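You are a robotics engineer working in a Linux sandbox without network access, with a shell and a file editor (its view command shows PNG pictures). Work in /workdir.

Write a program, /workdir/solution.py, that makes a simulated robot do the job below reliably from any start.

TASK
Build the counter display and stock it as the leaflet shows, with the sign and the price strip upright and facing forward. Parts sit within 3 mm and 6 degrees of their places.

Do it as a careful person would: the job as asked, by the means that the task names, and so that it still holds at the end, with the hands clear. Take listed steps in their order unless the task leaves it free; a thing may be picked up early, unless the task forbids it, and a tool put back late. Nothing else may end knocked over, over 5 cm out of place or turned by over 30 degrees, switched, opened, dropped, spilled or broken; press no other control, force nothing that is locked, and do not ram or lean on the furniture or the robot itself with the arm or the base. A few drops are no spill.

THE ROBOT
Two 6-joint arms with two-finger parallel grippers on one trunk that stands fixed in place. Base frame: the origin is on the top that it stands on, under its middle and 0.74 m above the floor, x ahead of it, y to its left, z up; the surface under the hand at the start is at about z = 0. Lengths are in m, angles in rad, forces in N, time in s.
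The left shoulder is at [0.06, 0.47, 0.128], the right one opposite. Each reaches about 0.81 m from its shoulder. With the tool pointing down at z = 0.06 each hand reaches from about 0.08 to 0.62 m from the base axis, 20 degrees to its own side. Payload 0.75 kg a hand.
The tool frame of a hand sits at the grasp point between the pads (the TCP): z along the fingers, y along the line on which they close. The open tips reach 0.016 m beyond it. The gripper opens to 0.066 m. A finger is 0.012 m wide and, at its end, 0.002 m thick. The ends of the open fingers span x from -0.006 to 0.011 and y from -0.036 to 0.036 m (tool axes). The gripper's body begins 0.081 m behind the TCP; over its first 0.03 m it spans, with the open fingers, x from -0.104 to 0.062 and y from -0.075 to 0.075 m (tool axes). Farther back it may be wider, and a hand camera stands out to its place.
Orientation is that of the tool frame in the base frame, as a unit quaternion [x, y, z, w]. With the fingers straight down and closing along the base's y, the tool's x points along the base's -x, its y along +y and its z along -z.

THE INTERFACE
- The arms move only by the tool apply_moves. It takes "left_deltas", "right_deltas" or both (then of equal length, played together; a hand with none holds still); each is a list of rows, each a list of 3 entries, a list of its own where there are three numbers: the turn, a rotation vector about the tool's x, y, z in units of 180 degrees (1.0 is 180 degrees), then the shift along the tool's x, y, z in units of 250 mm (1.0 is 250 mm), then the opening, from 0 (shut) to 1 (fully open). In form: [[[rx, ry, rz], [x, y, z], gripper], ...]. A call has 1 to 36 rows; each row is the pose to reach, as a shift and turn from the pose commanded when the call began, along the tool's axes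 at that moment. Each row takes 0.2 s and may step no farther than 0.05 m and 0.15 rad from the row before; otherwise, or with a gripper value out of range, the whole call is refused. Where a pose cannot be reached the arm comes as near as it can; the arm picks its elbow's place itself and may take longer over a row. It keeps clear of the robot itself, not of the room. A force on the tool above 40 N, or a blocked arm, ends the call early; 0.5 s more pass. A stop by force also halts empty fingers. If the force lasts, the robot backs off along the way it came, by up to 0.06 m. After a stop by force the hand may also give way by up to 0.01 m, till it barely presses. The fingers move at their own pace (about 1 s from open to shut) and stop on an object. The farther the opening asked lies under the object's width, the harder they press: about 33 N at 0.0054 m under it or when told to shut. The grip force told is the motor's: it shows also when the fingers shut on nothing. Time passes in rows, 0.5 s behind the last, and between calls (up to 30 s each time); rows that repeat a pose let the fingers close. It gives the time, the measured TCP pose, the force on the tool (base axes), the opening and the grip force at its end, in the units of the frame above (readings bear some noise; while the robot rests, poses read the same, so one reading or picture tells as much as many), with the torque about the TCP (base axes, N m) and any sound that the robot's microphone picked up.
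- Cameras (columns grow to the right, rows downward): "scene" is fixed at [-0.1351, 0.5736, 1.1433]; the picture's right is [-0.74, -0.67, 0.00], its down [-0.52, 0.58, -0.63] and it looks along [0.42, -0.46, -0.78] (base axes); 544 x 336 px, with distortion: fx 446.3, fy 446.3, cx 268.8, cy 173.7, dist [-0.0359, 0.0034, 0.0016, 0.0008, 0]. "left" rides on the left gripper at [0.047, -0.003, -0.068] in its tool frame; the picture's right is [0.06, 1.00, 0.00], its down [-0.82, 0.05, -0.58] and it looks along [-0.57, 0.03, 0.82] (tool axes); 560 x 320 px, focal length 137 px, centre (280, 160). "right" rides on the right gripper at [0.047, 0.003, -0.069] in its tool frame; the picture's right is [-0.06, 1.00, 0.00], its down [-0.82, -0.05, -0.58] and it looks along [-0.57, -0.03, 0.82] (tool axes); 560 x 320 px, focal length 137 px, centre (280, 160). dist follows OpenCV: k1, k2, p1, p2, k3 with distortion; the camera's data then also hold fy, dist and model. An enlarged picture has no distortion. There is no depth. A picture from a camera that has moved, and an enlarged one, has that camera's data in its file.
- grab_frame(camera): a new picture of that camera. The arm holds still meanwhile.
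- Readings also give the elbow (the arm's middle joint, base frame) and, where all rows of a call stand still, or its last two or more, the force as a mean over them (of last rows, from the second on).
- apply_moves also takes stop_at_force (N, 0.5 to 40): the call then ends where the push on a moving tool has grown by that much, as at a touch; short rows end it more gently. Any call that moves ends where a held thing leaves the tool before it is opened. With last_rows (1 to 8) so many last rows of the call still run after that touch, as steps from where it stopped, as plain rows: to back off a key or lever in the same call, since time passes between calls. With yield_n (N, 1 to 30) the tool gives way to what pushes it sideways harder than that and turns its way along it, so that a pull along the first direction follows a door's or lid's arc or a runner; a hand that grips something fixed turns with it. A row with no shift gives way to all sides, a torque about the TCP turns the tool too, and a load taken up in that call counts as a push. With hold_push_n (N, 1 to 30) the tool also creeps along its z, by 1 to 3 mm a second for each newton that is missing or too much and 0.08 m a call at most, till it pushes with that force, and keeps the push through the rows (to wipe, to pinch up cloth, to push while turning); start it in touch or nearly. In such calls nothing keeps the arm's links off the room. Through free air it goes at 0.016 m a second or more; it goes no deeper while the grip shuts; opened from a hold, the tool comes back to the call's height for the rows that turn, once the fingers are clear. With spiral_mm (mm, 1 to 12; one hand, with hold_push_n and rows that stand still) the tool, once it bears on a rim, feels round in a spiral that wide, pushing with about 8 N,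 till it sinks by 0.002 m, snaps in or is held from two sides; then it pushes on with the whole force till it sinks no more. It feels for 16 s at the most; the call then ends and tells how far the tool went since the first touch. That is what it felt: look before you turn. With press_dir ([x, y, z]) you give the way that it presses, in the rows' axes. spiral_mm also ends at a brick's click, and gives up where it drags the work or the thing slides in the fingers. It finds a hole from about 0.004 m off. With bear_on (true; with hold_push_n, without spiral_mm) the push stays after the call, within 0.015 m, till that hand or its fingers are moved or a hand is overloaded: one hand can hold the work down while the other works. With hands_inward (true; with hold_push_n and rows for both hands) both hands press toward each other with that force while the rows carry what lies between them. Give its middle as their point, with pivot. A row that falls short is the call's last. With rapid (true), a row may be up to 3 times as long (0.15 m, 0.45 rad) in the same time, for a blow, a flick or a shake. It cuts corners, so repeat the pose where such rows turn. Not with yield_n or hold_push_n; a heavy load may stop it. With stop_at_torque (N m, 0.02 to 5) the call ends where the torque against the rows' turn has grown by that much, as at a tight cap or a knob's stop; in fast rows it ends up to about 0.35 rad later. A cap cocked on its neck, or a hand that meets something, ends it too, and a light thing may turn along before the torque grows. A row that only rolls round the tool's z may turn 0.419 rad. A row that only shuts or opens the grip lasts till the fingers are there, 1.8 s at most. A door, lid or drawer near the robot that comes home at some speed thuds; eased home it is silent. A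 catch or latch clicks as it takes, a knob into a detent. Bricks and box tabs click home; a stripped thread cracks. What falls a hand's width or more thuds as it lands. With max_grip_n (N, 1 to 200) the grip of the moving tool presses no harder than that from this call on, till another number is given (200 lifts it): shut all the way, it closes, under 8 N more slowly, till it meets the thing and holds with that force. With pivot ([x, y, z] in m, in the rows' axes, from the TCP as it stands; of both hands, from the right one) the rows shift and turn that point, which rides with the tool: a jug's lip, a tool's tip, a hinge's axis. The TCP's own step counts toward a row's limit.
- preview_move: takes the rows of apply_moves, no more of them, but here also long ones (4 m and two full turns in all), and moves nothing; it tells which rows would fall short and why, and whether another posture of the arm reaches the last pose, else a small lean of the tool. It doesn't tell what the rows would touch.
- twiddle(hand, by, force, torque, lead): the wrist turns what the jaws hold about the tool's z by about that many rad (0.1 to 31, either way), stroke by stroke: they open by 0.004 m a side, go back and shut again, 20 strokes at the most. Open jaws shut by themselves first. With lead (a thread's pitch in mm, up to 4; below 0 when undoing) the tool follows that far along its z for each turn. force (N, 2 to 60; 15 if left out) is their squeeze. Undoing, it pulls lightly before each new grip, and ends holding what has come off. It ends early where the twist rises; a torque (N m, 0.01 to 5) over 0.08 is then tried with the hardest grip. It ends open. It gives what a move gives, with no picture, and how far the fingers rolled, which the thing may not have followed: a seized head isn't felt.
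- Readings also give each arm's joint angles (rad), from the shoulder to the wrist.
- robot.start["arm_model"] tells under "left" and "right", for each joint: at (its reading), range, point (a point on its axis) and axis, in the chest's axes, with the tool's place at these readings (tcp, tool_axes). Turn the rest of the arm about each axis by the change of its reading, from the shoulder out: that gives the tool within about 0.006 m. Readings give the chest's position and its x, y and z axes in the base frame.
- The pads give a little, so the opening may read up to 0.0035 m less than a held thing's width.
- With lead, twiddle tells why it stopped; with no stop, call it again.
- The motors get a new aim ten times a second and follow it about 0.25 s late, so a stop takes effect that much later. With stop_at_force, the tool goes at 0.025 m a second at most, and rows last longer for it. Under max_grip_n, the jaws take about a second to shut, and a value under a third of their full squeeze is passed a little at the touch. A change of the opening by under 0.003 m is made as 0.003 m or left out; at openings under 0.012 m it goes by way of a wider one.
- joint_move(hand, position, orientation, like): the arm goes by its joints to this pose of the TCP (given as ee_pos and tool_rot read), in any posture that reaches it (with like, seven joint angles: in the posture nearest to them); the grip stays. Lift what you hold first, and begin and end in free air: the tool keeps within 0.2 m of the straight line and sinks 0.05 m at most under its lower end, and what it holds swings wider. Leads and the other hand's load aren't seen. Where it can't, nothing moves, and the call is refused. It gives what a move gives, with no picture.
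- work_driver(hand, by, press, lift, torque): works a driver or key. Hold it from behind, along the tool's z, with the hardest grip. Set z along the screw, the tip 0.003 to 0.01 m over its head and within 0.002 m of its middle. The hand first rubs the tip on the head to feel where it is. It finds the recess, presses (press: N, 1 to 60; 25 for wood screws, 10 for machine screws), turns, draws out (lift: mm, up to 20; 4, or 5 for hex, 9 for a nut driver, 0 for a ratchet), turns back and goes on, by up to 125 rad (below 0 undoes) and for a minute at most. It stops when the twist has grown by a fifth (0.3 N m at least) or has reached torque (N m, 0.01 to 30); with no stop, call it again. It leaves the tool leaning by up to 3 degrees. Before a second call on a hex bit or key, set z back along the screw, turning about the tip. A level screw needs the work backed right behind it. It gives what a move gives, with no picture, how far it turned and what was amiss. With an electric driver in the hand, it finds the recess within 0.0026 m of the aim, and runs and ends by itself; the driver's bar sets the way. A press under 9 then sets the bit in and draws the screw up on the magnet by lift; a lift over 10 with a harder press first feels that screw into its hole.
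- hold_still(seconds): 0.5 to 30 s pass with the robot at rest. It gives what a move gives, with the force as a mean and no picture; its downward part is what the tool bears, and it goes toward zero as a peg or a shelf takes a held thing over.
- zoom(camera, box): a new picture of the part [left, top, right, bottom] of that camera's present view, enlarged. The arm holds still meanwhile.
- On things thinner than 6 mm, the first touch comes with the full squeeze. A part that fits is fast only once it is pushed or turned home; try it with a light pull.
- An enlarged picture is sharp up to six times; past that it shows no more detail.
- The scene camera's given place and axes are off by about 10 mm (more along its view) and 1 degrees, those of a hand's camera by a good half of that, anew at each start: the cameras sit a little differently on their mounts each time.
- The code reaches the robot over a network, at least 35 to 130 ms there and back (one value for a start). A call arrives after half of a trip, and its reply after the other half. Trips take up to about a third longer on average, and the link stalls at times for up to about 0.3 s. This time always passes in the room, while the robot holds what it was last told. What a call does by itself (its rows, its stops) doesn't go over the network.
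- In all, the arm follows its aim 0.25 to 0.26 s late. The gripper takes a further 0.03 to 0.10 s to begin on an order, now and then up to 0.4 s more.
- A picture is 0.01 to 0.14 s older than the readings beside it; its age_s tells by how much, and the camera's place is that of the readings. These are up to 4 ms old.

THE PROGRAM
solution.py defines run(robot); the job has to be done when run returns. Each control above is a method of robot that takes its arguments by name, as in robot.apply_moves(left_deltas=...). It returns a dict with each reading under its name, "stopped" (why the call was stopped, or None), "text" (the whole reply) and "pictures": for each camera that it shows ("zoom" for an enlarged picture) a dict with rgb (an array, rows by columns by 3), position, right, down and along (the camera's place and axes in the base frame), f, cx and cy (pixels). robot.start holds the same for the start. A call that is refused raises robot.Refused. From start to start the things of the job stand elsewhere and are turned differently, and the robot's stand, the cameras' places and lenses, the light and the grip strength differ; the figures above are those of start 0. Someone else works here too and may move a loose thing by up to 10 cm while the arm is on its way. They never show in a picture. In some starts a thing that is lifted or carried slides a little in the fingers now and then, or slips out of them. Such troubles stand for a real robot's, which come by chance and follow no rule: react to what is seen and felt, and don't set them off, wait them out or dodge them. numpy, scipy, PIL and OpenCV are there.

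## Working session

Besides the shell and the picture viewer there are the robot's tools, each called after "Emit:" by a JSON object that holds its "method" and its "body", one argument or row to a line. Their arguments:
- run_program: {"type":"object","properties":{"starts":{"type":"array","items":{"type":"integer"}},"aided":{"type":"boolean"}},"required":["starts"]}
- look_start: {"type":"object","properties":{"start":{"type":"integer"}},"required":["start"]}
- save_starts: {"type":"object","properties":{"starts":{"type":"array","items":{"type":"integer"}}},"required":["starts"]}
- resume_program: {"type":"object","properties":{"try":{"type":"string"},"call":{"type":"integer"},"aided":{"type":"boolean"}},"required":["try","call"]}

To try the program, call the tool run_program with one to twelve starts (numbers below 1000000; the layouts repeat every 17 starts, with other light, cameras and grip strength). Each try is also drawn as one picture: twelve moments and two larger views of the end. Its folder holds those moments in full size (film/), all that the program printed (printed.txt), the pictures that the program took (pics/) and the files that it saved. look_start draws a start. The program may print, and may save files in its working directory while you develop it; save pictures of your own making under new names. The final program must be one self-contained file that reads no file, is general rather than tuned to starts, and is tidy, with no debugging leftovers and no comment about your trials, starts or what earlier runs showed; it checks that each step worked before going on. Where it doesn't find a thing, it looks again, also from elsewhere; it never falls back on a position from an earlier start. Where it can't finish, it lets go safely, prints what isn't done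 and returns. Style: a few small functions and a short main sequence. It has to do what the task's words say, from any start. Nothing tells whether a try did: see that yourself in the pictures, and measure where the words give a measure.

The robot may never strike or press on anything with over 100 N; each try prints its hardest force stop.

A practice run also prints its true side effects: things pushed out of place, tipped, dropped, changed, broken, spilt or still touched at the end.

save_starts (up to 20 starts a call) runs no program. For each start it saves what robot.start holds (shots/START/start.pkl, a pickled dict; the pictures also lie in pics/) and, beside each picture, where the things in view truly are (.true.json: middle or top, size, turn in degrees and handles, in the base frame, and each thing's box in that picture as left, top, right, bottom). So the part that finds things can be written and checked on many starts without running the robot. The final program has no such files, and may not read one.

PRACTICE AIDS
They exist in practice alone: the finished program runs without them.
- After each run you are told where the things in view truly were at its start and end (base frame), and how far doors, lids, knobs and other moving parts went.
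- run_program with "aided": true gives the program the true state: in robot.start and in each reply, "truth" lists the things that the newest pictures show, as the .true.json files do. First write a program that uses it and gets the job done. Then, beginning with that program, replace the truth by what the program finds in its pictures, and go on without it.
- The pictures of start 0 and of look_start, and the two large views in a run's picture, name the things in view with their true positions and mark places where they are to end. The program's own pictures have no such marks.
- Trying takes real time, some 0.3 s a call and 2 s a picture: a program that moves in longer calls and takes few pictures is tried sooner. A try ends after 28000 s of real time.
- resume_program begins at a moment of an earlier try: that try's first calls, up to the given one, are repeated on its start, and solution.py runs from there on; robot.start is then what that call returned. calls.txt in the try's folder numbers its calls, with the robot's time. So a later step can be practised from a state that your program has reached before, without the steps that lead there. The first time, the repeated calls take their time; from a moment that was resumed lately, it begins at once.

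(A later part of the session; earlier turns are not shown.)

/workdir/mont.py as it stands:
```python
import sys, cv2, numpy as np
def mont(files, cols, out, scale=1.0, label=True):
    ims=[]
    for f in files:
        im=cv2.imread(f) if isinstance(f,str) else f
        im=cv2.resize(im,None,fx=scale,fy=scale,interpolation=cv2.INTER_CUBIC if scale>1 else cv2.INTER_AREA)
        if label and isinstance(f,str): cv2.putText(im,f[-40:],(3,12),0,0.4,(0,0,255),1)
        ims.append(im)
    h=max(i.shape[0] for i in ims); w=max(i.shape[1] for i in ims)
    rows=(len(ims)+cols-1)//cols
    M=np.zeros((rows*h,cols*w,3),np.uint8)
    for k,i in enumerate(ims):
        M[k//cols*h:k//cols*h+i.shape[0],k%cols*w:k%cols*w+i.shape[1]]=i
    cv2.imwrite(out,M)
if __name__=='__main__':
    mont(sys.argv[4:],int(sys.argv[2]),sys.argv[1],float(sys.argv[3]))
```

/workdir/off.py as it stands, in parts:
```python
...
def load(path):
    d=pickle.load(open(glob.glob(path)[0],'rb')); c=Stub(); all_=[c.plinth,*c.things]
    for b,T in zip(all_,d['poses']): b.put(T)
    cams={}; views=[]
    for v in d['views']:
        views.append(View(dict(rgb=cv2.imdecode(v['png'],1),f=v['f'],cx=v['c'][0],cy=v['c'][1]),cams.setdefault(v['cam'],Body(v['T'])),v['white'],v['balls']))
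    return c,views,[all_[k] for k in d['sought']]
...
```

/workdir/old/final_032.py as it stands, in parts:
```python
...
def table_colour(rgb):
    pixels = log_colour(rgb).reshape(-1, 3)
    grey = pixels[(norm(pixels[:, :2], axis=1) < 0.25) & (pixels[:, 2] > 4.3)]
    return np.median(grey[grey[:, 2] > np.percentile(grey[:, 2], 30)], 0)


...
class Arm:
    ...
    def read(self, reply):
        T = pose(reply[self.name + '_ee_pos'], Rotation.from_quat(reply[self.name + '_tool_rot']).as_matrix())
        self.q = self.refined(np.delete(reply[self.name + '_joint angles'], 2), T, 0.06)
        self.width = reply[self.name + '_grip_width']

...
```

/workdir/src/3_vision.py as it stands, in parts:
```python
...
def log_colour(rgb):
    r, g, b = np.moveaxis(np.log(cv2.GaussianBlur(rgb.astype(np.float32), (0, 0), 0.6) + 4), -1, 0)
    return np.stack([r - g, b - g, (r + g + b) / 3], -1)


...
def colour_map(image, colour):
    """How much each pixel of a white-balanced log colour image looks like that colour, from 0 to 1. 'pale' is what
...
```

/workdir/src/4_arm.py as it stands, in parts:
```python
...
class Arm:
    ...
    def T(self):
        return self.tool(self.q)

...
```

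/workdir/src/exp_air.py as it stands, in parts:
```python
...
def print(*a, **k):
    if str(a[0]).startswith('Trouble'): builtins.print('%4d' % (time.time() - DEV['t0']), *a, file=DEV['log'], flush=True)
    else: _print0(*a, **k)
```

Emit:
{"method": "run_program", "body": {
  "starts": [129,127]
}}

```text
start 129: the program ran to its end; ended at 1706 s after 815 calls; force stops 0; side effects: none; picture: runs/033_start129/film.png
truly, at the start (base frame, m): stepped side middle [0.301, 0.261, 0.076], turned 0.0 degrees; stepped side middle [0.371, 0.261, 0.076], turned 0.0 degrees; blue header sign middle [0.441, 0.265, 0.047], turned -90.0 degrees; yellow price strip middle [0.241, 0.265, 0.022], turned -90.0 degrees; white step board middle [0.07, -0.284, 0.007], turned 129.0 degrees; green step board middle [0.286, -0.331, 0.007], turned -94.0 degrees; red balm jar middle [0.365, -0.34, 0.017], turned -98.0 degrees; sealed spray middle [0.452, 0.063, 0.039], turned 11.0 degrees; orange balm jar middle [0.124, -0.015, 0.017], turned -15.0 degrees; sealed spray middle [0.515, -0.054, 0.039], turned -19.0 degrees; teal balm jar middle [0.32, -0.504, 0.017], turned -33.0 degrees; sealed spray middle [0.182, -0.05, 0.039], turned -101.0 degrees; purple balm jar middle [0.445, -0.155, 0.017], turned 60.0 degrees; sealed spray middle [0.418, -0.224, 0.039], turned -84.0 degrees; display plinth middle [0.316, -0.02, 0.01], turned -90.0 degrees; display leaflet middle [0.597, -0.347, 0.133], turned -90.0 degrees
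truly, at the end (base frame, m): stepped side middle [0.327, -0.125, 0.078], turned -90.0 degrees; stepped side middle [0.326, 0.085, 0.078], turned -90.0 degrees; blue header sign middle [0.377, -0.019, 0.153], turned -90.0 degrees; yellow price strip middle [0.251, -0.02, 0.024], turned -89.0 degrees; white step board middle [0.291, -0.019, 0.049], turned -90.0 degrees; green step board middle [0.341, -0.019, 0.089], turned -90.0 degrees; red balm jar middle [0.291, 0.056, 0.064], turned 102.0 degrees; sealed spray middle [0.34, 0.055, 0.126], turned 92.0 degrees; orange balm jar middle [0.291, 0.006, 0.064], turned -114.0 degrees; sealed spray middle [0.342, -0.044, 0.126], turned -18.0 degrees; teal balm jar middle [0.291, -0.044, 0.064], turned 178.0 degrees; sealed spray middle [0.34, 0.006, 0.126], turned -170.0 degrees; purple balm jar middle [0.291, -0.093, 0.064], turned 10.0 degrees; sealed spray middle [0.341, -0.094, 0.126], turned -123.0 degrees; spindle middle [0.436, 0.6, 0.048], turned 90.0 degrees; green crossbar middle [0.336, 0.63, 0.008], turned -86.0 degrees
Trouble: 'NoneType' object is not subscriptable
   return np.asarray(points, float) @ T[:3, :3].T + T[:3, 3]
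                                       ~^^^^^^^^
TypeError: 'NoneType' object is not subscriptable

Trouble: the orange jar is not where it was

start 127: the program ran to its end; ended at 18 s after 18 calls; force stops 0; side effects: none; picture: runs/033_start127/film.png
truly, at the start (base frame, m): stepped side middle [0.301, 0.361, 0.076], turned 0.0 degrees; stepped side middle [0.371, 0.361, 0.076], turned 0.0 degrees; blue header sign middle [0.441, 0.365, 0.047], turned -90.0 degrees; yellow price strip middle [0.241, 0.365, 0.022], turned -90.0 degrees; white step board middle [0.124, -0.186, 0.007], turned -38.0 degrees; green step board middle [0.291, -0.21, 0.007], turned -92.0 degrees; red balm jar middle [0.26, -0.368, 0.017], turned -171.0 degrees; sealed spray middle [0.575, 0.062, 0.039], turned 120.0 degrees; orange balm jar middle [0.493, 0.018, 0.017], turned -79.0 degrees; sealed spray middle [0.451, 0.14, 0.039], turned -108.0 degrees; teal balm jar middle [0.355, -0.379, 0.017], turned -12.0 degrees; sealed spray middle [0.422, -0.133, 0.039], turned -179.0 degrees; purple balm jar middle [0.141, 0.129, 0.017], turned -138.0 degrees; sealed spray middle [0.452, -0.336, 0.039], turned 27.0 degrees; black plug middle [0.421, -0.615, 0.007], turned 90.0 degrees; blue coupling middle [0.311, -0.612, 0.008], turned 90.0 degrees
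truly, at the end (base frame, m): stepped side middle [0.301, 0.361, 0.076], turned 0.0 degrees; stepped side middle [0.371, 0.361, 0.076], turned 0.0 degrees; blue header sign middle [0.441, 0.365, 0.047], turned -90.0 degrees; yellow price strip middle [0.241, 0.365, 0.022], turned -90.0 degrees; white step board middle [0.124, -0.186, 0.007], turned -38.0 degrees; green step board middle [0.291, -0.21, 0.007], turned -92.0 degrees; red balm jar middle [0.26, -0.368, 0.017], turned -171.0 degrees; sealed spray middle [0.575, 0.062, 0.039], turned 120.0 degrees; orange balm jar middle [0.493, 0.018, 0.017], turned -79.0 degrees; sealed spray middle [0.451, 0.14, 0.039], turned -108.0 degrees; teal balm jar middle [0.355, -0.379, 0.017], turned -12.0 degrees; sealed spray middle [0.422, -0.133, 0.039], turned -179.0 degrees; purple balm jar middle [0.141, 0.129, 0.017], turned -138.0 degrees; sealed spray middle [0.452, -0.336, 0.039], turned 27.0 degrees; black plug middle [0.421, -0.615, 0.007], turned 90.0 degrees; blue coupling middle [0.311, -0.612, 0.008], turned 90.0 degrees
Trouble: the left arm was stopped: out of reach
Trouble: the left arm was stopped: out of reach
Trouble: the left arm was stopped: out of reach
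Not done: the right side is not in its place.
Not done: the left side is not in its place.
```

```bash
cd /workdir && cat runs/033_start127/log.txt; cat runs/033_start127/calls.txt | tr '\n' ';'; echo; grep -n -B25 -A22 CRASH runs/033_start129/log.txt | cut -c1-200
```

```text
   1 plinth 0.3
   3 plinth 0.12
   5 plinth 0.21
   7 plinth 0.07
   9 plinth 0.09
  10 plinth 0.07
  12 plinth 0.02
  13 ! ['row 2 (row 2: joint 5 at its end (1 is at the shoulder); short by 0.009 m and 0.07 rad)'] [ 0.156  0.059  0.868 -0.003  2.192  0.965] [ 0.154  0.166  0.616 -0.002  2.343  1.154]
  13 Trouble: the left arm was stopped: out of reach
  13 plinth 0.02
  14 ! ['row 2 (row 2: joint 5 at its end (1 is at the shoulder); short by 0.007 m and 0.052 rad)'] [ 0.157  0.074  0.861 -0.002  2.194  0.976] [ 0.156  0.203  0.524 -0.003  2.391  1.217]
  14 Trouble: the left arm was stopped: out of reach
  15 plinth 0.03
  15 ! ['row 2 (row 2: joint 5 at its end (1 is at the shoulder); short by 0.006 m and 0.052 rad)'] [ 0.156  0.084  0.86  -0.002  2.194  0.995] [ 0.157  0.218  0.514 -0.003  2.395  1.227]
  15 Trouble: the left arm was stopped: out of reach
  15 Not done: the right side is not in its place.
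  15 Not done: the left side is not in its place.
  15 Not done: the white board is not in its place.
  15 Not done: the green board is not in its place.
  15 Not done: the price strip is not in its place.
  15 Not done: the sign is not in its place.
  15 Not done: the spray is not in its place.
  15 Not done: the spray is not in its place.
  15 Not done: the spray is not in its place.
  15 Not done: the spray is not in its place.
  15 Not done: the red jar is not in its place.
  15 Not done: the orange jar is not in its place.
  15 Not done: the teal jar is not in its place.
  15 Not done: the purple jar is not in its place.
1 0.3 s grab_frame;2 2.3 s apply_moves;3 2.4 s grab_frame;4 4.6 s apply_moves;5 4.7 s grab_frame;6 6.7 s apply_moves;7 6.8 s grab_frame;8 8.9 s apply_moves;9 9.2 s grab_frame;10 11.3 s apply_moves;11 11.4 s grab_frame;12 13.3 s apply_moves;13 13.5 s grab_frame;14 14.8 s apply_moves;15 14.9 s grab_frame;16 16.3 s apply_moves;17 16.4 s grab_frame;18 17.7 s apply_moves;
66- 128    seek spray 0.47 0.43 [ 0.188 -0.048  0.   ]
67- 129    seek spray 0.49 0.42 [ 0.424 -0.22   0.   ]
68- 130    seek spray 0.47 0.43 [ 0.188 -0.048  0.   ]
69- 131    seek spray 0.47 0.43 [ 0.188 -0.048  0.   ]
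70- 132    seek red jar 0.58 0.7 [ 0.372 -0.336  0.   ]
71- 132    seek orange jar 0.11 0.25 [ 0.124 -0.008  0.   ]
72- 133    seek orange jar 0.09 0.12 [ 0.123 -0.029  0.018]
73- 134    seek teal jar 0.57 0.61 [ 0.324 -0.504  0.   ]
74- 134    seek purple jar 0.56 0.93 [ 0.452 -0.152  0.   ]
75- 137   at right side (array([-0.015,  0.282,  0.076]), 'up 1.00')
76- 137   at left side (array([0.056, 0.282, 0.076]), 'up 1.00')
77- 137   at white board NOT FOUND
78- 137   at green board (array([-0.03 , -0.312,  0.007]), 'up 1.00')
79- 137   at price strip (array([-0.075,  0.286,  0.023]), 'up 1.00')
80- 137   at sign (array([0.126, 0.286, 0.046]), 'up 1.00')
81- 137   at spray (array([0.136, 0.082, 0.039]), 'up 1.00')
82- 137   at spray (array([-0.135, -0.03 ,  0.039]), 'up 1.00')
83- 137   at spray (array([ 0.199, -0.035,  0.038]), 'up 1.00')
84- 137   at spray (array([ 0.103, -0.205,  0.038]), 'up 1.00')
85- 137   at red jar (array([ 0.049, -0.321,  0.016]), 'up 1.00')
86- 137   at orange jar (array([-0.193,  0.005,  0.017]), 'up 1.00')
87- 137   at teal jar (array([ 0.004, -0.487,  0.015]), 'up 1.00')
88- 137   at purple jar (array([ 0.13 , -0.135,  0.016]), 'up 1.00')
89- 137   leaflet [ 0.188 -0.328]
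90- 137 Trouble: 'NoneType' object is not subscriptable
91: 137 CRASH and not thing.done for thing in self.things):
92-       ~~~^^^^^^^^^^^^^^^^^^^^^^^^^^^^^^^^^^^^^^^^^^^^^^^^^^^^^^^^^^^^^^^^^^^
93-  File "solution.py", line 1578, in <genexpr>
94-    if any(self.near_seat(thing) and not thing.done for thing in self.things):
95-           ~~~~~~~~~~~~~~^^^^^^^
96-  File "solution.py", line 1477, in near_seat
97-    return thing.found and thing.parent not in self.arms and aside(thing, self.seat_of(thing)) < 0.015
98-                                                                          ~~~~~~~~~~~~^^^^^^^
99-  File "solution.py", line 1188, in seat_of
100-    shifts.append(apply(support.T, touch) - apply(self.plinth.T @ support.seat, touch))
101-                  ~~~~~^^^^^^^^^^^^^^^^^^
102-  File "solution.py", line 41, in apply
103-    return np.asarray(points, float) @ T[:3, :3].T + T[:3, 3]
104-                                       ~^^^^^^^^
105-TypeError: 'NoneType' object is not subscriptable
106-
107- 200       #001survey
108- 202    seek right side 0.3 0.46 [0.305 0.27  0.004]
109- 203    seek right side 0.21 0.45 [0.304 0.268 0.004]
110- 204    seek left side 0.3 0.64 [0.376 0.27  0.004]
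111- 205    seek white board 0.19 0.08 [0.62  0.464 0.   ]
112- 205    seek white board 0.14 0.06 [0.616 0.484 0.   ]
113- 205    seek white board 0.14 0.14 [ 0.072 -0.3    0.   ]
```

```bash
cd /workdir && head -30 runs/032_start127/calls.txt | tr '\n' ';'; python3 - <<'E'
import cv2,numpy as np,glob
fs=sorted(glob.glob('runs/033_start127/pics/*.png')); print(fs)
ims=[]
for f in fs[:12]:
    im=cv2.resize(cv2.imread(f),(448,256)); cv2.putText(im,f.split('/')[-1],(5,20),0,0.7,(0,0,255),2); ims.append(im)
while len(ims)%3: ims.append(ims[0]*0)
cv2.imwrite('tmp/a.png',np.vstack([np.hstack(ims[i:i+3]) for i in range(0,len(ims),3)]))
E
```

```text
1 0.3 s grab_frame;2 0.7 s grab_frame;3 1.9 s joint_move;4 4.2 s apply_moves;5 5.0 s joint_move;6 6.1 s joint_move;7 9.8 s apply_moves;8 10.6 s joint_move;9 10.8 s grab_frame;10 14.0 s apply_moves;11 14.9 s joint_move;12 15.0 s grab_frame;13 19.2 s apply_moves;14 20.1 s joint_move;15 20.2 s grab_frame;16 23.7 s apply_moves;17 24.5 s joint_move;18 24.6 s grab_frame;19 33.2 s apply_moves;20 35.8 s apply_moves;21 36.6 s joint_move;22 36.8 s zoom;23 41.3 s apply_moves;24 42.1 s joint_move;25 42.3 s zoom;26 48.0 s apply_moves;27 48.8 s joint_move;28 48.9 s zoom;29 54.6 s apply_moves;30 55.5 s joint_move;['runs/033_start127/pics/000_left.png', 'runs/033_start127/pics/000_right.png', 'runs/033_start127/pics/000_scene.png', 'runs/033_start127/pics/001_left.png', 'runs/033_start127/pics/003_right.png', 'runs/033_start127/pics/005_left.png', 'runs/033_start127/pics/008_right.png', 'runs/033_start127/pics/010_left.png', 'runs/033_start127/pics/012_right.png', 'runs/033_start127/pics/015_left.png', 'runs/033_start127/pics/017_left.png', 'runs/033_start127/pics/019_left.png']
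```

View /workdir/tmp/a.png

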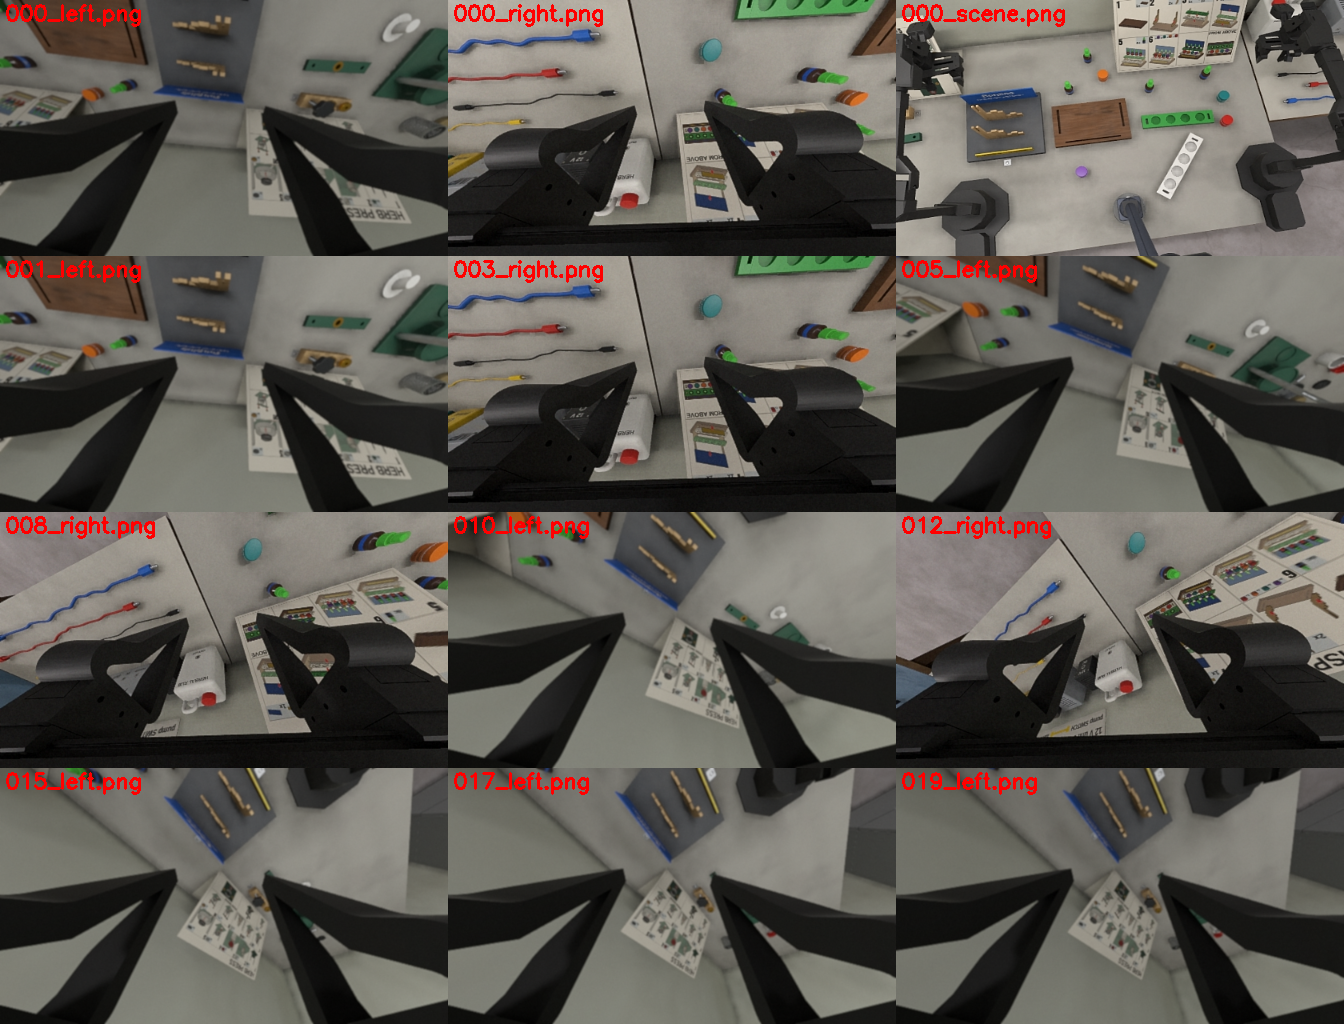

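```bash
cd /workdir; python3 - <<'E'
import json,glob
for r in sorted(glob.glob('runs/0[23][2358]_*')):
    o=[r[5:]]
    for n in ('left','right'):
        try:
            d=json.load(open(r+'/pics/000_%s.json'%n)); o+=[d['f'],d['cx'],d['cy'],d['position']]
        except Exception as e: o.append('-')
    if r[5:8] in('032','033'): print(*o)
E
```

```text
032_start124 137.3 280.0 160.0 [0.2967, 0.0861, 0.2842] 137.3 280.0 160.0 [0.3134, -0.2132, 0.2845]
032_start125 137.3 280.0 160.0 [0.2678, 0.1611, 0.3108] 137.3 280.0 160.0 [0.2356, -0.0685, 0.3189]
032_start126 137.3 280.0 160.0 [0.2641, 0.1676, 0.3415] 137.3 280.0 160.0 [0.2851, -0.118, 0.2841]
032_start127 137.3 280.0 160.0 [0.3316, 0.4182, 0.3705] 137.3 280.0 160.0 [0.3482, -0.466, 0.2721]
032_start128 137.3 280.0 160.0 [0.2884, 0.1132, 0.2839] 137.3 280.0 160.0 [0.2775, -0.1417, 0.2845]
032_start129 137.3 280.0 160.0 [0.2891, 0.1118, 0.2836] 137.3 280.0 160.0 [0.2658, -0.1662, 0.3503]
032_start130 137.3 280.0 160.0 [0.2487, 0.1932, 0.3635] 137.3 280.0 160.0 [0.3006, -0.0685, 0.2831]
032_start131 137.3 280.0 160.0 [0.2795, 0.1363, 0.3108] 137.3 280.0 160.0 [0.2781, -0.1377, 0.2844]
032_start132 137.3 280.0 160.0 [0.2832, 0.1261, 0.3232] 137.3 280.0 160.0 [0.3252, -0.1869, 0.2848]
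032_start133 137.3 280.0 160.0 [0.2869, 0.2499, 0.3274] 137.3 280.0 160.0 [0.2389, -0.0398, 0.2831]
032_start134 137.3 280.0 160.0 [0.2867, 0.1169, 0.3201] 137.3 280.0 160.0 [0.252, -0.1865, 0.3598]
032_start135 137.3 280.0 160.0 [0.2522, 0.1883, 0.3674] 137.3 280.0 160.0 [0.3064, -0.0355, 0.2824]
033_start127 137.3 280.0 160.0 [0.3316, 0.4182, 0.3705] 137.3 280.0 160.0 [0.3482, -0.466, 0.2721]
033_start129 137.3 280.0 160.0 [0.2891, 0.1118, 0.2836] 137.3 280.0 160.0 [0.2658, -0.1662, 0.3503]
```

Emit:
{"method": "save_starts", "body": {
  "starts": [127,129,136,137,138,139,140,141,142,143,144,145,146,147,148,149,150,151,152,153]
}}

```text
shots/127: start.pkl, pics/000_scene.true.json, pics/000_right.true.json, pics/000_left.true.json
shots/129: start.pkl, pics/000_scene.true.json, pics/000_right.true.json, pics/000_left.true.json
shots/136: start.pkl, pics/000_scene.true.json, pics/000_right.true.json, pics/000_left.true.json
shots/137: start.pkl, pics/000_scene.true.json, pics/000_right.true.json, pics/000_left.true.json
shots/138: start.pkl, pics/000_scene.true.json, pics/000_right.true.json, pics/000_left.true.json
shots/139: start.pkl, pics/000_scene.true.json, pics/000_right.true.json, pics/000_left.true.json
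shots/140: start.pkl, pics/000_scene.true.json, pics/000_right.true.json, pics/000_left.true.json
shots/141: start.pkl, pics/000_scene.true.json, pics/000_right.true.json, pics/000_left.true.json
shots/142: start.pkl, pics/000_scene.true.json, pics/000_right.true.json, pics/000_left.true.json
shots/143: start.pkl, pics/000_scene.true.json, pics/000_right.true.json, pics/000_left.true.json
shots/144: start.pkl, pics/000_scene.true.json, pics/000_right.true.json, pics/000_left.true.json
shots/145: start.pkl, pics/000_scene.true.json, pics/000_right.true.json, pics/000_left.true.json
shots/146: start.pkl, pics/000_scene.true.json, pics/000_right.true.json, pics/000_left.true.json
shots/147: start.pkl, pics/000_scene.true.json, pics/000_right.true.json, pics/000_left.true.json
shots/148: start.pkl, pics/000_scene.true.json, pics/000_right.true.json, pics/000_left.true.json
shots/149: start.pkl, pics/000_scene.true.json, pics/000_right.true.json, pics/000_left.true.json
shots/150: start.pkl, pics/000_scene.true.json, pics/000_right.true.json, pics/000_left.true.json
shots/151: start.pkl, pics/000_scene.true.json, pics/000_right.true.json, pics/000_left.true.json
shots/152: start.pkl, pics/000_scene.true.json, pics/000_right.true.json, pics/000_left.true.json
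shots/153: start.pkl, pics/000_scene.true.json, pics/000_right.true.json, pics/000_left.true.json
```

```bash
cd /workdir && python3 - <<'E'
import pickle,glob,numpy as np,cv2
from scipy.spatial.transform import Rotation
np.set_printoptions(precision=1,suppress=True,linewidth=200)
ims=[]
for n in sorted(int(p.split('/')[1]) for p in glob.glob('shots/*/start.pkl')):
    s=pickle.load(open('shots/%d/start.pkl'%n,'rb')); o=[n,n%17]
    for a in ('left','right'):
        R=Rotation.from_quat(s[a+'_tool_rot']).as_matrix(); p=s['pictures'][a]
        o+=[(np.array(s[a+'_ee_pos'])*100).round(),R.T@(np.array(p['position'])-s[a+'_ee_pos'])*1000, (R.T@p['along']*100).round()]
    print(*o,np.round(s['pictures']['scene']['position'],2)*100)
    if n>=127:
        im=np.hstack([cv2.resize(s['pictures'][a]['rgb'][...,::-1],(224,128)) for a in ('left','right')]); cv2.putText(im,str(n),(5,20),0,0.7,(0,0,255),2); ims.append(im)
while len(ims)%3: ims.append(ims[0]*0)
cv2.imwrite('tmp/a.png',np.vstack([np.hstack(ims[i:i+3]) for i in range(0,len(ims),3)]))
E
```

```text
0 0 [32. 15. 22.] [ 46.8  -2.6 -68.6] [-58.   4.  82.] [ 37. -20.  22.] [ 45.1   2.7 -68.2] [-57.  -3.  82.] [-14.  57. 114.]
1 1 [38. 18. 22.] [ 46.6  -2.6 -68.5] [-57.   4.  82.] [ 32. -16.  28.] [ 45.2   3.  -68.2] [-57.  -3.  82.] [ -4. -33. 144.]
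2 2 [34. 10. 26.] [ 47.4  -2.6 -68.3] [-57.   4.  82.] [ 37. -20.  22.] [ 47.    4.7 -68.3] [-57.  -3.  82.] [-12. -17. 146.]
3 3 [34. 24. 26.] [ 46.6  -2.5 -68.6] [-57.   3.  82.] [29. -3. 26.] [ 45.5   1.9 -68.2] [-57.  -3.  82.] [-17.   9. 144.]
4 4 [32. 14. 22.] [ 46.6  -2.4 -68.3] [-57.   3.  82.] [ 38. -18.  22.] [ 45.4   2.3 -68.4] [-57.  -4.  82.] [  6. -41. 110.]
5 5 [34. 10. 25.] [ 46.8  -2.7 -68.6] [-57.   3.  82.] [ 33. -13.  22.] [ 45.8   1.9 -68.3] [-57.  -4.  82.] [ -0. -21. 105.]
6 6 [30. 19. 30.] [ 47.1  -2.8 -68. ] [-57.   3.  82.] [ 26. -12.  22.] [ 48.3   2.9 -68.2] [-57.  -4.  82.] [  4. -16. 113.]
7 7 [35. 23. 22.] [ 47.2  -3.  -68.3] [-57.   3.  82.] [34. -8. 21.] [ 48.4   2.6 -68.4] [-57.  -3.  82.] [  8.  -4. 110.]
8 8 [33. 34. 31.] [ 47.5  -2.7 -68.5] [-57.   3.  82.] [29. -3. 21.] [ 47.3   4.7 -68.1] [-57.  -4.  82.] [  6.  -0. 109.]
9 9 [33. 12. 21.] [ 46.8  -2.9 -68.8] [-57.   3.  82.] [ 33. -12.  22.] [ 46.5   1.7 -68. ] [-57.  -4.  82.] [ -5.  -7. 143.]
10 10 [34. 11. 21.] [ 46.5  -2.8 -68.5] [-57.   3.  82.] [ 37. -19.  22.] [ 46.9   1.9 -68.1] [-57.  -4.  82.] [ -0. -28. 107.]
11 11 [41. 32. 25.] [ 46.9  -2.8 -68.5] [-57.   3.  82.] [29. -4. 26.] [ 45.5   3.2 -68.1] [-57.  -3.  82.] [-35. -98. 133.]
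12 12 [33. 13. 22.] [ 46.5  -3.  -68.4] [-57.   3.  82.] [ 32. -14.  24.] [ 45.5   2.6 -68.2] [-57.  -3.  82.] [-40. -91. 145.]
13 13 [28.  9. 28.] [ 47.4  -2.5 -68.4] [-57.   3.  82.] [ 31. -17.  25.] [ 46.2   3.8 -68.2] [-57.  -3.  82.] [ -6. -62.  93.]
14 14 [40. 27. 22.] [ 46.8  -2.4 -68.4] [-57.   3.  82.] [35. -7. 25.] [ 46.1   3.5 -68.3] [-57.  -3.  82.] [  4.   0. 111.]
15 15 [33. 12. 26.] [ 46.9  -3.  -68.3] [-57.   4.  82.] [ 32. -16.  22.] [ 46.4   1.9 -68.3] [-58.  -3.  82.] [ -77. -114.  107.]
16 16 [36. 29. 24.] [ 47.2  -2.4 -68.2] [-57.   3.  82.] [35. -8. 21.] [ 45.7   4.  -68.2] [-57.  -3.  82.] [-18.  17. 142.]
57 6 [37. 19. 22.] [ 47.2  -3.  -68.5] [-57.   3.  82.] [ 32. -14.  22.] [ 48.3   3.6 -68.2] [-58.  -3.  82.] [-24.  -5. 142.]
70 2 [34.  9. 22.] [ 46.7  -2.4 -68.5] [-57.   4.  82.] [ 31. -18.  26.] [ 46.    3.4 -67.9] [-57.  -3.  82.] [  3. -36. 108.]
77 9 [37. 19. 22.] [ 46.9  -3.1 -68.4] [-58.   4.  82.] [ 33. -12.  22.] [ 46.7   1.2 -68. ] [-57.  -4.  82.] [ 10. -31. 106.]
83 15 [34.  9. 22.] [ 47.2  -2.6 -68.3] [-57.   4.  82.] [ 37. -20.  22.] [ 46.5   4.3 -68.2] [-57.  -3.  82.] [-54.  73.  89.]
127 8 [38. 42. 30.] [ 47.3  -2.5 -68.2] [-57.   3.  82.] [ 40. -47.  20.] [ 48.4   4.6 -66.8] [-58.  -3.  82.] [ -4.   6. 106.]
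129 10 [34. 12. 22.] [ 46.6  -2.9 -68.3] [-57.   4.  82.] [ 31. -17.  28.] [ 46.2   2.1 -68.3] [-57.  -3.  82.] [ -25. -140.  110.]
136 0 [34. 10. 22.] [ 46.9  -2.8 -68.8] [-57.   3.  82.] [ 37. -20.  22.] [ 46.1   1.7 -68.3] [-57.  -3.  82.] [-11.  12. 135.]
137 1 [37. 20. 22.] [ 46.2  -2.7 -66.7] [-58.   4.  82.] [ 34. -11.  25.] [ 47.6   4.3 -68.2] [-57.  -3.  82.] [  7. -41. 107.]
138 2 [35.  8. 21.] [ 47.   -2.7 -68.6] [-57.   3.  82.] [ 31. -18.  28.] [ 46.2   4.  -68.1] [-58.  -4.  82.] [-64. -84.  80.]
139 3 [30. 18. 26.] [ 47.   -2.7 -68.4] [-58.   4.  82.] [35. -4. 21.] [ 46.2   1.8 -68.2] [-57.  -3.  82.] [-17. -31. 139.]
140 4 [32. 14. 22.] [ 47.1  -3.1 -68.5] [-57.   4.  82.] [ 32. -16.  29.] [ 45.7   2.4 -68.5] [-57.  -4.  82.] [  7. -42. 110.]
141 5 [38. 18. 22.] [ 46.9  -3.  -68.5] [-57.   4.  82.] [ 37. -20.  22.] [ 47.8   1.5 -68.5] [-57.  -3.  82.] [  0. -10. 107.]
142 6 [30. 18. 26.] [ 47.2  -3.  -68.6] [-57.   3.  82.] [ 33. -13.  22.] [ 48.6   2.4 -68.1] [-57.  -3.  82.] [ -62. -119.  116.]
143 7 [35. 23. 22.] [ 47.   -2.9 -68. ] [-57.   4.  82.] [ 34. -10.  24.] [ 45.5   3.7 -68.4] [-57.  -4.  82.] [ -7. -12. 142.]
144 8 [30. 29. 34.] [ 47.1  -2.5 -68.3] [-57.   3.  82.] [ 40. -47.  20.] [ 46.2   3.5 -68.2] [-57.  -3.  82.] [ -2. -13. 106.]
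145 9 [33. 13. 22.] [ 47.1  -3.3 -68.3] [-57.   3.  82.] [ 34. -10.  25.] [ 48.    1.5 -68.3] [-57.  -4.  82.] [ -18. -100.   91.]
146 10 [33. 13. 22.] [ 46.8  -2.7 -68.6] [-57.   3.  82.] [ 33. -14.  22.] [ 45.8   3.  -68.6] [-57.  -4.  82.] [ -37. -100.  145.]
147 11 [38. 25. 22.] [ 47.3  -2.9 -68.5] [-57.   3.  82.] [29. -3. 26.] [ 48.    4.2 -68.4] [-57.  -3.  82.] [  2. -11. 105.]
148 12 [34. 11. 22.] [ 46.7  -3.2 -68.4] [-57.   3.  82.] [ 32. -16.  22.] [ 46.9   1.  -68.3] [-57.  -3.  82.] [ -7. -30. 138.]
149 13 [34. 11. 22.] [ 47.3  -3.  -68.3] [-57.   4.  82.] [ 32. -15.  22.] [ 48.4   3.3 -68.4] [-57.  -3.  82.] [-28. -85. 112.]
150 14 [34. 25. 26.] [ 47.3  -2.9 -68.3] [-57.   3.  82.] [34. -9. 22.] [ 48.4   3.  -68.2] [-57.  -3.  82.] [ -7. -29. 141.]
151 15 [35.  6. 21.] [ 46.8  -2.7 -68.2] [-57.   4.  82.] [ 32. -16.  24.] [ 45.7   2.6 -68.3] [-58.  -3.  82.] [-10. -19. 144.]
152 16 [42. 28. 22.] [ 47.1  -3.1 -68.3] [-57.   3.  82.] [35. -7. 21.] [ 48.3   1.9 -68.4] [-57.  -4.  82.] [-26.  72.  68.]
153 0 [33. 12. 24.] [ 46.8  -3.1 -68.3] [-57.   3.  82.] [ 33. -14.  22.] [ 48.2   2.8 -68.1] [-57.  -4.  82.] [-12.   4. 136.]
```

View /workdir/tmp/a.png

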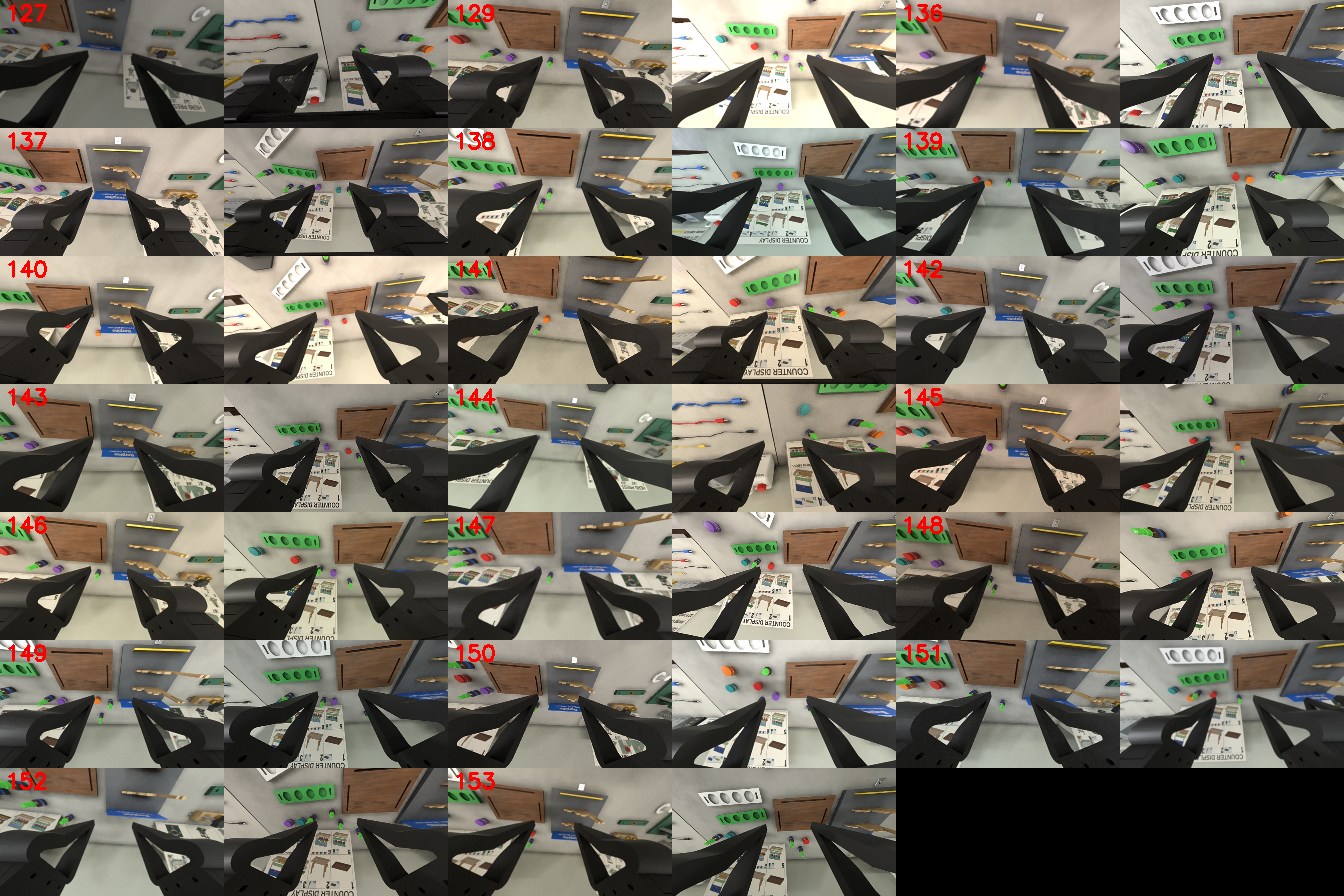

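```bash
cd /workdir
grep -h "^ *[0-9]* plinth" runs/*/log.txt | awk '{print $3}' | sort -n | tr '\n' ' '; echo; python3 - <<'E'
exec(open('off.py').read())
rows={}
for f in glob.glob('runs/*_start*/pics/000_[lr]*.png')+glob.glob('shots/*/pics/000_[lr]*.png'):
    n=int(f.split('/')[1].split('start')[-1]); a=f.split('_')[-1][0]
    if (n,a) in rows: continue
    w=table_colour(cv2.imread(f)[:160,:,::-1]); g=w[2]-(w[0]+w[1])/3
    rows[n,a]=np.exp([g+w[0],g,g+w[1]])-4
o=sorted(rows,key=lambda k:-rows[k].max()); print(len(o))
for k in o[:24]+o[-6:]: print(k,rows[k].round(),end='; ')
print(); print(np.percentile([r.max() for r in rows.values()],[0,10,25,50,75,90,100]))
E
grep -n -E "white|orange" runs/033_start129/log.txt | cut -c1-120 | head -50
```

```text
0.02 0.02 0.03 0.07 0.07 0.09 0.12 0.21 0.3 0.3 0.3 0.3 0.31 0.31 0.32 0.32 0.34 0.34 0.34 0.34 0.34 0.34 0.35 0.35 0.35 0.36 0.36 0.36 0.37 0.37 0.37 0.38 0.38 0.38 0.39 0.39 0.4 0.4 0.4 0.4 0.4 0.41 0.41 0.41 0.41 0.41 0.41 0.41 0.41 0.41 0.41 0.41 0.41 0.41 0.41 0.42 0.42 0.42 0.42 0.43 0.44 0.44 0.44 0.45 0.45 0.45 0.45 0.45 0.45 0.45 0.46 0.46 0.46 0.46 0.46 0.46 0.46 0.46 0.47 0.47 0.47 0.47 0.47 0.47 0.47 0.48 0.49 0.49 0.49 0.5 0.5 0.5 0.5 0.51 0.51 0.51 0.51 0.51 0.51 0.51 0.51 0.51 0.51 0.52 0.52 0.52 0.52 0.53 0.53 0.53 0.53 0.53 0.53 0.53 0.54 0.54 0.54 0.54 0.55 0.55 0.55 0.55 0.55 0.55 0.55 0.55 0.55 0.55 0.56 0.56 0.56 0.56 0.56 0.56 0.56 0.57 0.57 0.57 0.58 0.58 0.59 0.59 0.59 0.59 0.6 0.62 0.62 0.64 0.65 0.65 
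190
(129, 'r') [254. 253. 231.]; (140, 'r') [242. 224. 200.]; (51, 'l') [231. 228. 215.]; (117, 'r') [229. 227. 216.]; (113, 'l') [228. 221. 204.]; (14, 'r') [224. 220. 201.]; (83, 'r') [222. 210. 193.]; (141, 'r') [218. 202. 178.]; (140, 'l') [217. 205. 184.]; (119, 'l') [216. 207. 176.]; (119, 'r') [216. 205. 178.]; (116, 'l') [214. 210. 195.]; (130, 'l') [213. 214. 195.]; (51, 'r') [212. 208. 198.]; (4, 'l') [210. 197. 176.]; (136, 'r') [210. 208. 198.]; (102, 'r') [208. 199. 178.]; (108, 'r') [208. 198. 180.]; (68, 'l') [207. 201. 189.]; (13, 'l') [206. 202. 186.]; (0, 'l') [199. 206. 187.]; (116, 'r') [200. 204. 192.]; (137, 'l') [204. 190. 175.]; (124, 'r') [192. 203. 194.]; (10, 'r') [148. 146. 141.]; (105, 'l') [144. 143. 136.]; (105, 'r') [143. 142. 133.]; (71, 'r') [143. 139. 125.]; (3, 'l') [141. 138. 127.]; (127, 'l') [121. 119. 112.]; 
[120.503 159.521 166.204 176.276 192.12  206.308 254.07 ]
48: 121    seek white board 0.13 0.08 [0.616 0.592 0.   ]
49: 121    seek white board 0.12 0.06 [0.616 0.544 0.   ]
50: 121    seek white board 0.1 0.02 [ 0.38  -0.676  0.   ]
51: 121    seek white board 0.1 0.07 [ 0.616 -0.7    0.   ]
71: 132    seek orange jar 0.11 0.25 [ 0.124 -0.008  0.   ]
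72: 133    seek orange jar 0.09 0.12 [ 0.123 -0.029  0.018]
77: 137   at white board NOT FOUND
86: 137   at orange jar (array([-0.193,  0.005,  0.017]), 'up 1.00')
111: 205    seek white board 0.19 0.08 [0.62  0.464 0.   ]
112: 205    seek white board 0.14 0.06 [0.616 0.484 0.   ]
113: 205    seek white board 0.14 0.14 [ 0.072 -0.3    0.   ]
114: 205    seek white board 0.14 0.07 [0.62  0.532 0.   ]
128: 215    seek orange jar 0.3 0.53 [ 0.127 -0.011  0.   ]
135: 220   at white board (array([-0.25 , -0.279,  0.008]), 'up 1.00')
144: 220   at orange jar (array([-0.193,  0.005,  0.017]), 'up 1.00')
150: 222 == orange jar right 0.32 direct 0.32 tilt -30 [ 0.  0. 25.] None
249: 389 == white board right 2.15 direct 2.15 tilt -20 [ 0.  0. 13.] None
269: 401   held 0 [-0.7 0.5 -0.5 | 0.8 1.0 0.4] white board 0.26 
270: 401   held 1 [-0.7 0.7 -0.5 | 0.7 1.0 0.4] white board 0.23 
271: 401   held 2 [-0.7 0.5 -0.5 | 0.8 0.9 0.3] white board 0.25 
272: 401   held 3 [-1.2 0.7 -0.2 | 0.9 4.3 0.2] white board 0.17 
273: 401   held 4 [-0.6 0.5 -0.5 | 0.8 0.9 0.3] white board 0.25 
274: 401   held 5 [-1.8 0.8 -0.1 | 1.0 6.2 0.6] white board 0.16 
275: 401   held 6 [2.8 1.1 3.3 | -0.7 -15.8 0.0] white board 0.12 
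276: 401   held 7 [0.3 -0.1 5.1 | -6.2 -3.1 1.2] white board 0.16 
277: 401   held 8 [-0.6 1.8 0.5 | 7.7 1.6 -0.1] white board 0.56 
278: 401   held 9 [-1.2 0.6 -10.3 | 1.2 -0.3 0.4] white board 0.15 
279: 401   held 10 [-5.5 1.4 0.0 | 0.2 0.1 -0.8] white board 0.03 
280: 401   held 11 [12.0 0.1 0.4 | 0.4 0.9 0.5] white board 0.11 
281: 401   held 12 [-23.2 -0.3 1.1 | 0.5 1.1 0.1] white board 0.03 
282: 402   held 13 [30.7 -0.3 1.9 | 0.1 -1.8 -0.5] white board 0.04 
284: 410   held 0 [-0.6 0.3 0.2 | 1.6 0.4 -0.3] white board 0.33 
285: 410   held 1 [-0.6 0.4 0.2 | 1.6 0.5 -0.3] white board 0.33 
286: 410   held 2 [0.3 0.2 2.6 | 0.1 -3.3 -0.2] white board 0.31 
287: 410   held 3 [-0.6 0.3 0.2 | 1.6 0.5 -0.3] white board 0.32 
288: 410   held 4 [1.1 0.5 3.7 | -1.0 -7.4 -0.1] white board 0.21 
289: 410   held 5 [-0.7 -0.0 -0.6 | 1.3 0.7 -0.2] white board 0.28 
290: 410   held 6 [1.3 0.5 3.7 | -0.9 -8.3 -0.1] white board 0.20 
291: 410   held 7 [-0.3 -1.0 -0.8 | -5.1 -0.9 0.1] white board 0.58 
292: 410   held 8 [-0.2 -0.7 -1.7 | 4.2 -1.7 -0.5] white board 0.19 
293: 410   held 9 [-0.1 0.1 -6.7 | -1.9 -3.0 -0.1] white board 0.26 
294: 410   held 10 [-8.7 0.7 -0.9 | 0.9 0.4 -0.7] white board 0.06 
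295: 411   held 11 [6.9 -0.2 -2.1 | 0.6 0.1 -0.4] white board 0.04 
296: 411   held 12 [-21.6 -0.4 0.5 | 0.8 3.2 0.3] white board 0.02 
297: 411   held 13 [29.2 -0.0 -2.8 | -0.5 -5.2 1.0] white board 0.07 
299: 413   held 0 [0.1 0.0 -0.0 | -0.2 -0.5 -0.0] white board 0.61 
301: 424   held 0 [-0.4 -0.1 -0.6 | -0.3 1.4 -0.1] white board 0.59  plinth 0.59 [1.1 -0.5 0.0 | -0.0 0.0 0.0] right sid
302: 424   held 1 [-0.4 -0.1 -0.6 | -0.3 1.4 -0.1] white board 0.58 
303: 424   held 2 [-0.4 -0.1 -0.6 | -0.3 1.4 -0.1] white board 0.58 
304: 425   held 3 [-0.4 -0.1 -0.6 | -0.3 1.4 -0.1] white board 0.58 
```

```bash
cd /workdir && python3 - <<'E'
exec(open('off.py').read())
c,views,_=load('runs/033_start129/000survey.pkl')
ims=[cv2.imread('runs/033_start129/pics/000_right.png')]+[v.rgb[...,::-1] for v in views[:5]]
out=[]
for im,v in zip(ims,[views[0]]+views):
    m=colour_map(log_colour(im[...,::-1])-v.white,'pale')
    clip=((im>=252)*255).astype(np.uint8)
    out.append(np.hstack([cv2.resize(x,(448,256)) for x in (im,clip,np.dstack([(m*255).astype(np.uint8)]*3))]))
cv2.imwrite('tmp/a.png',np.vstack(out[:5]))
E
```

```text
(no output)
```

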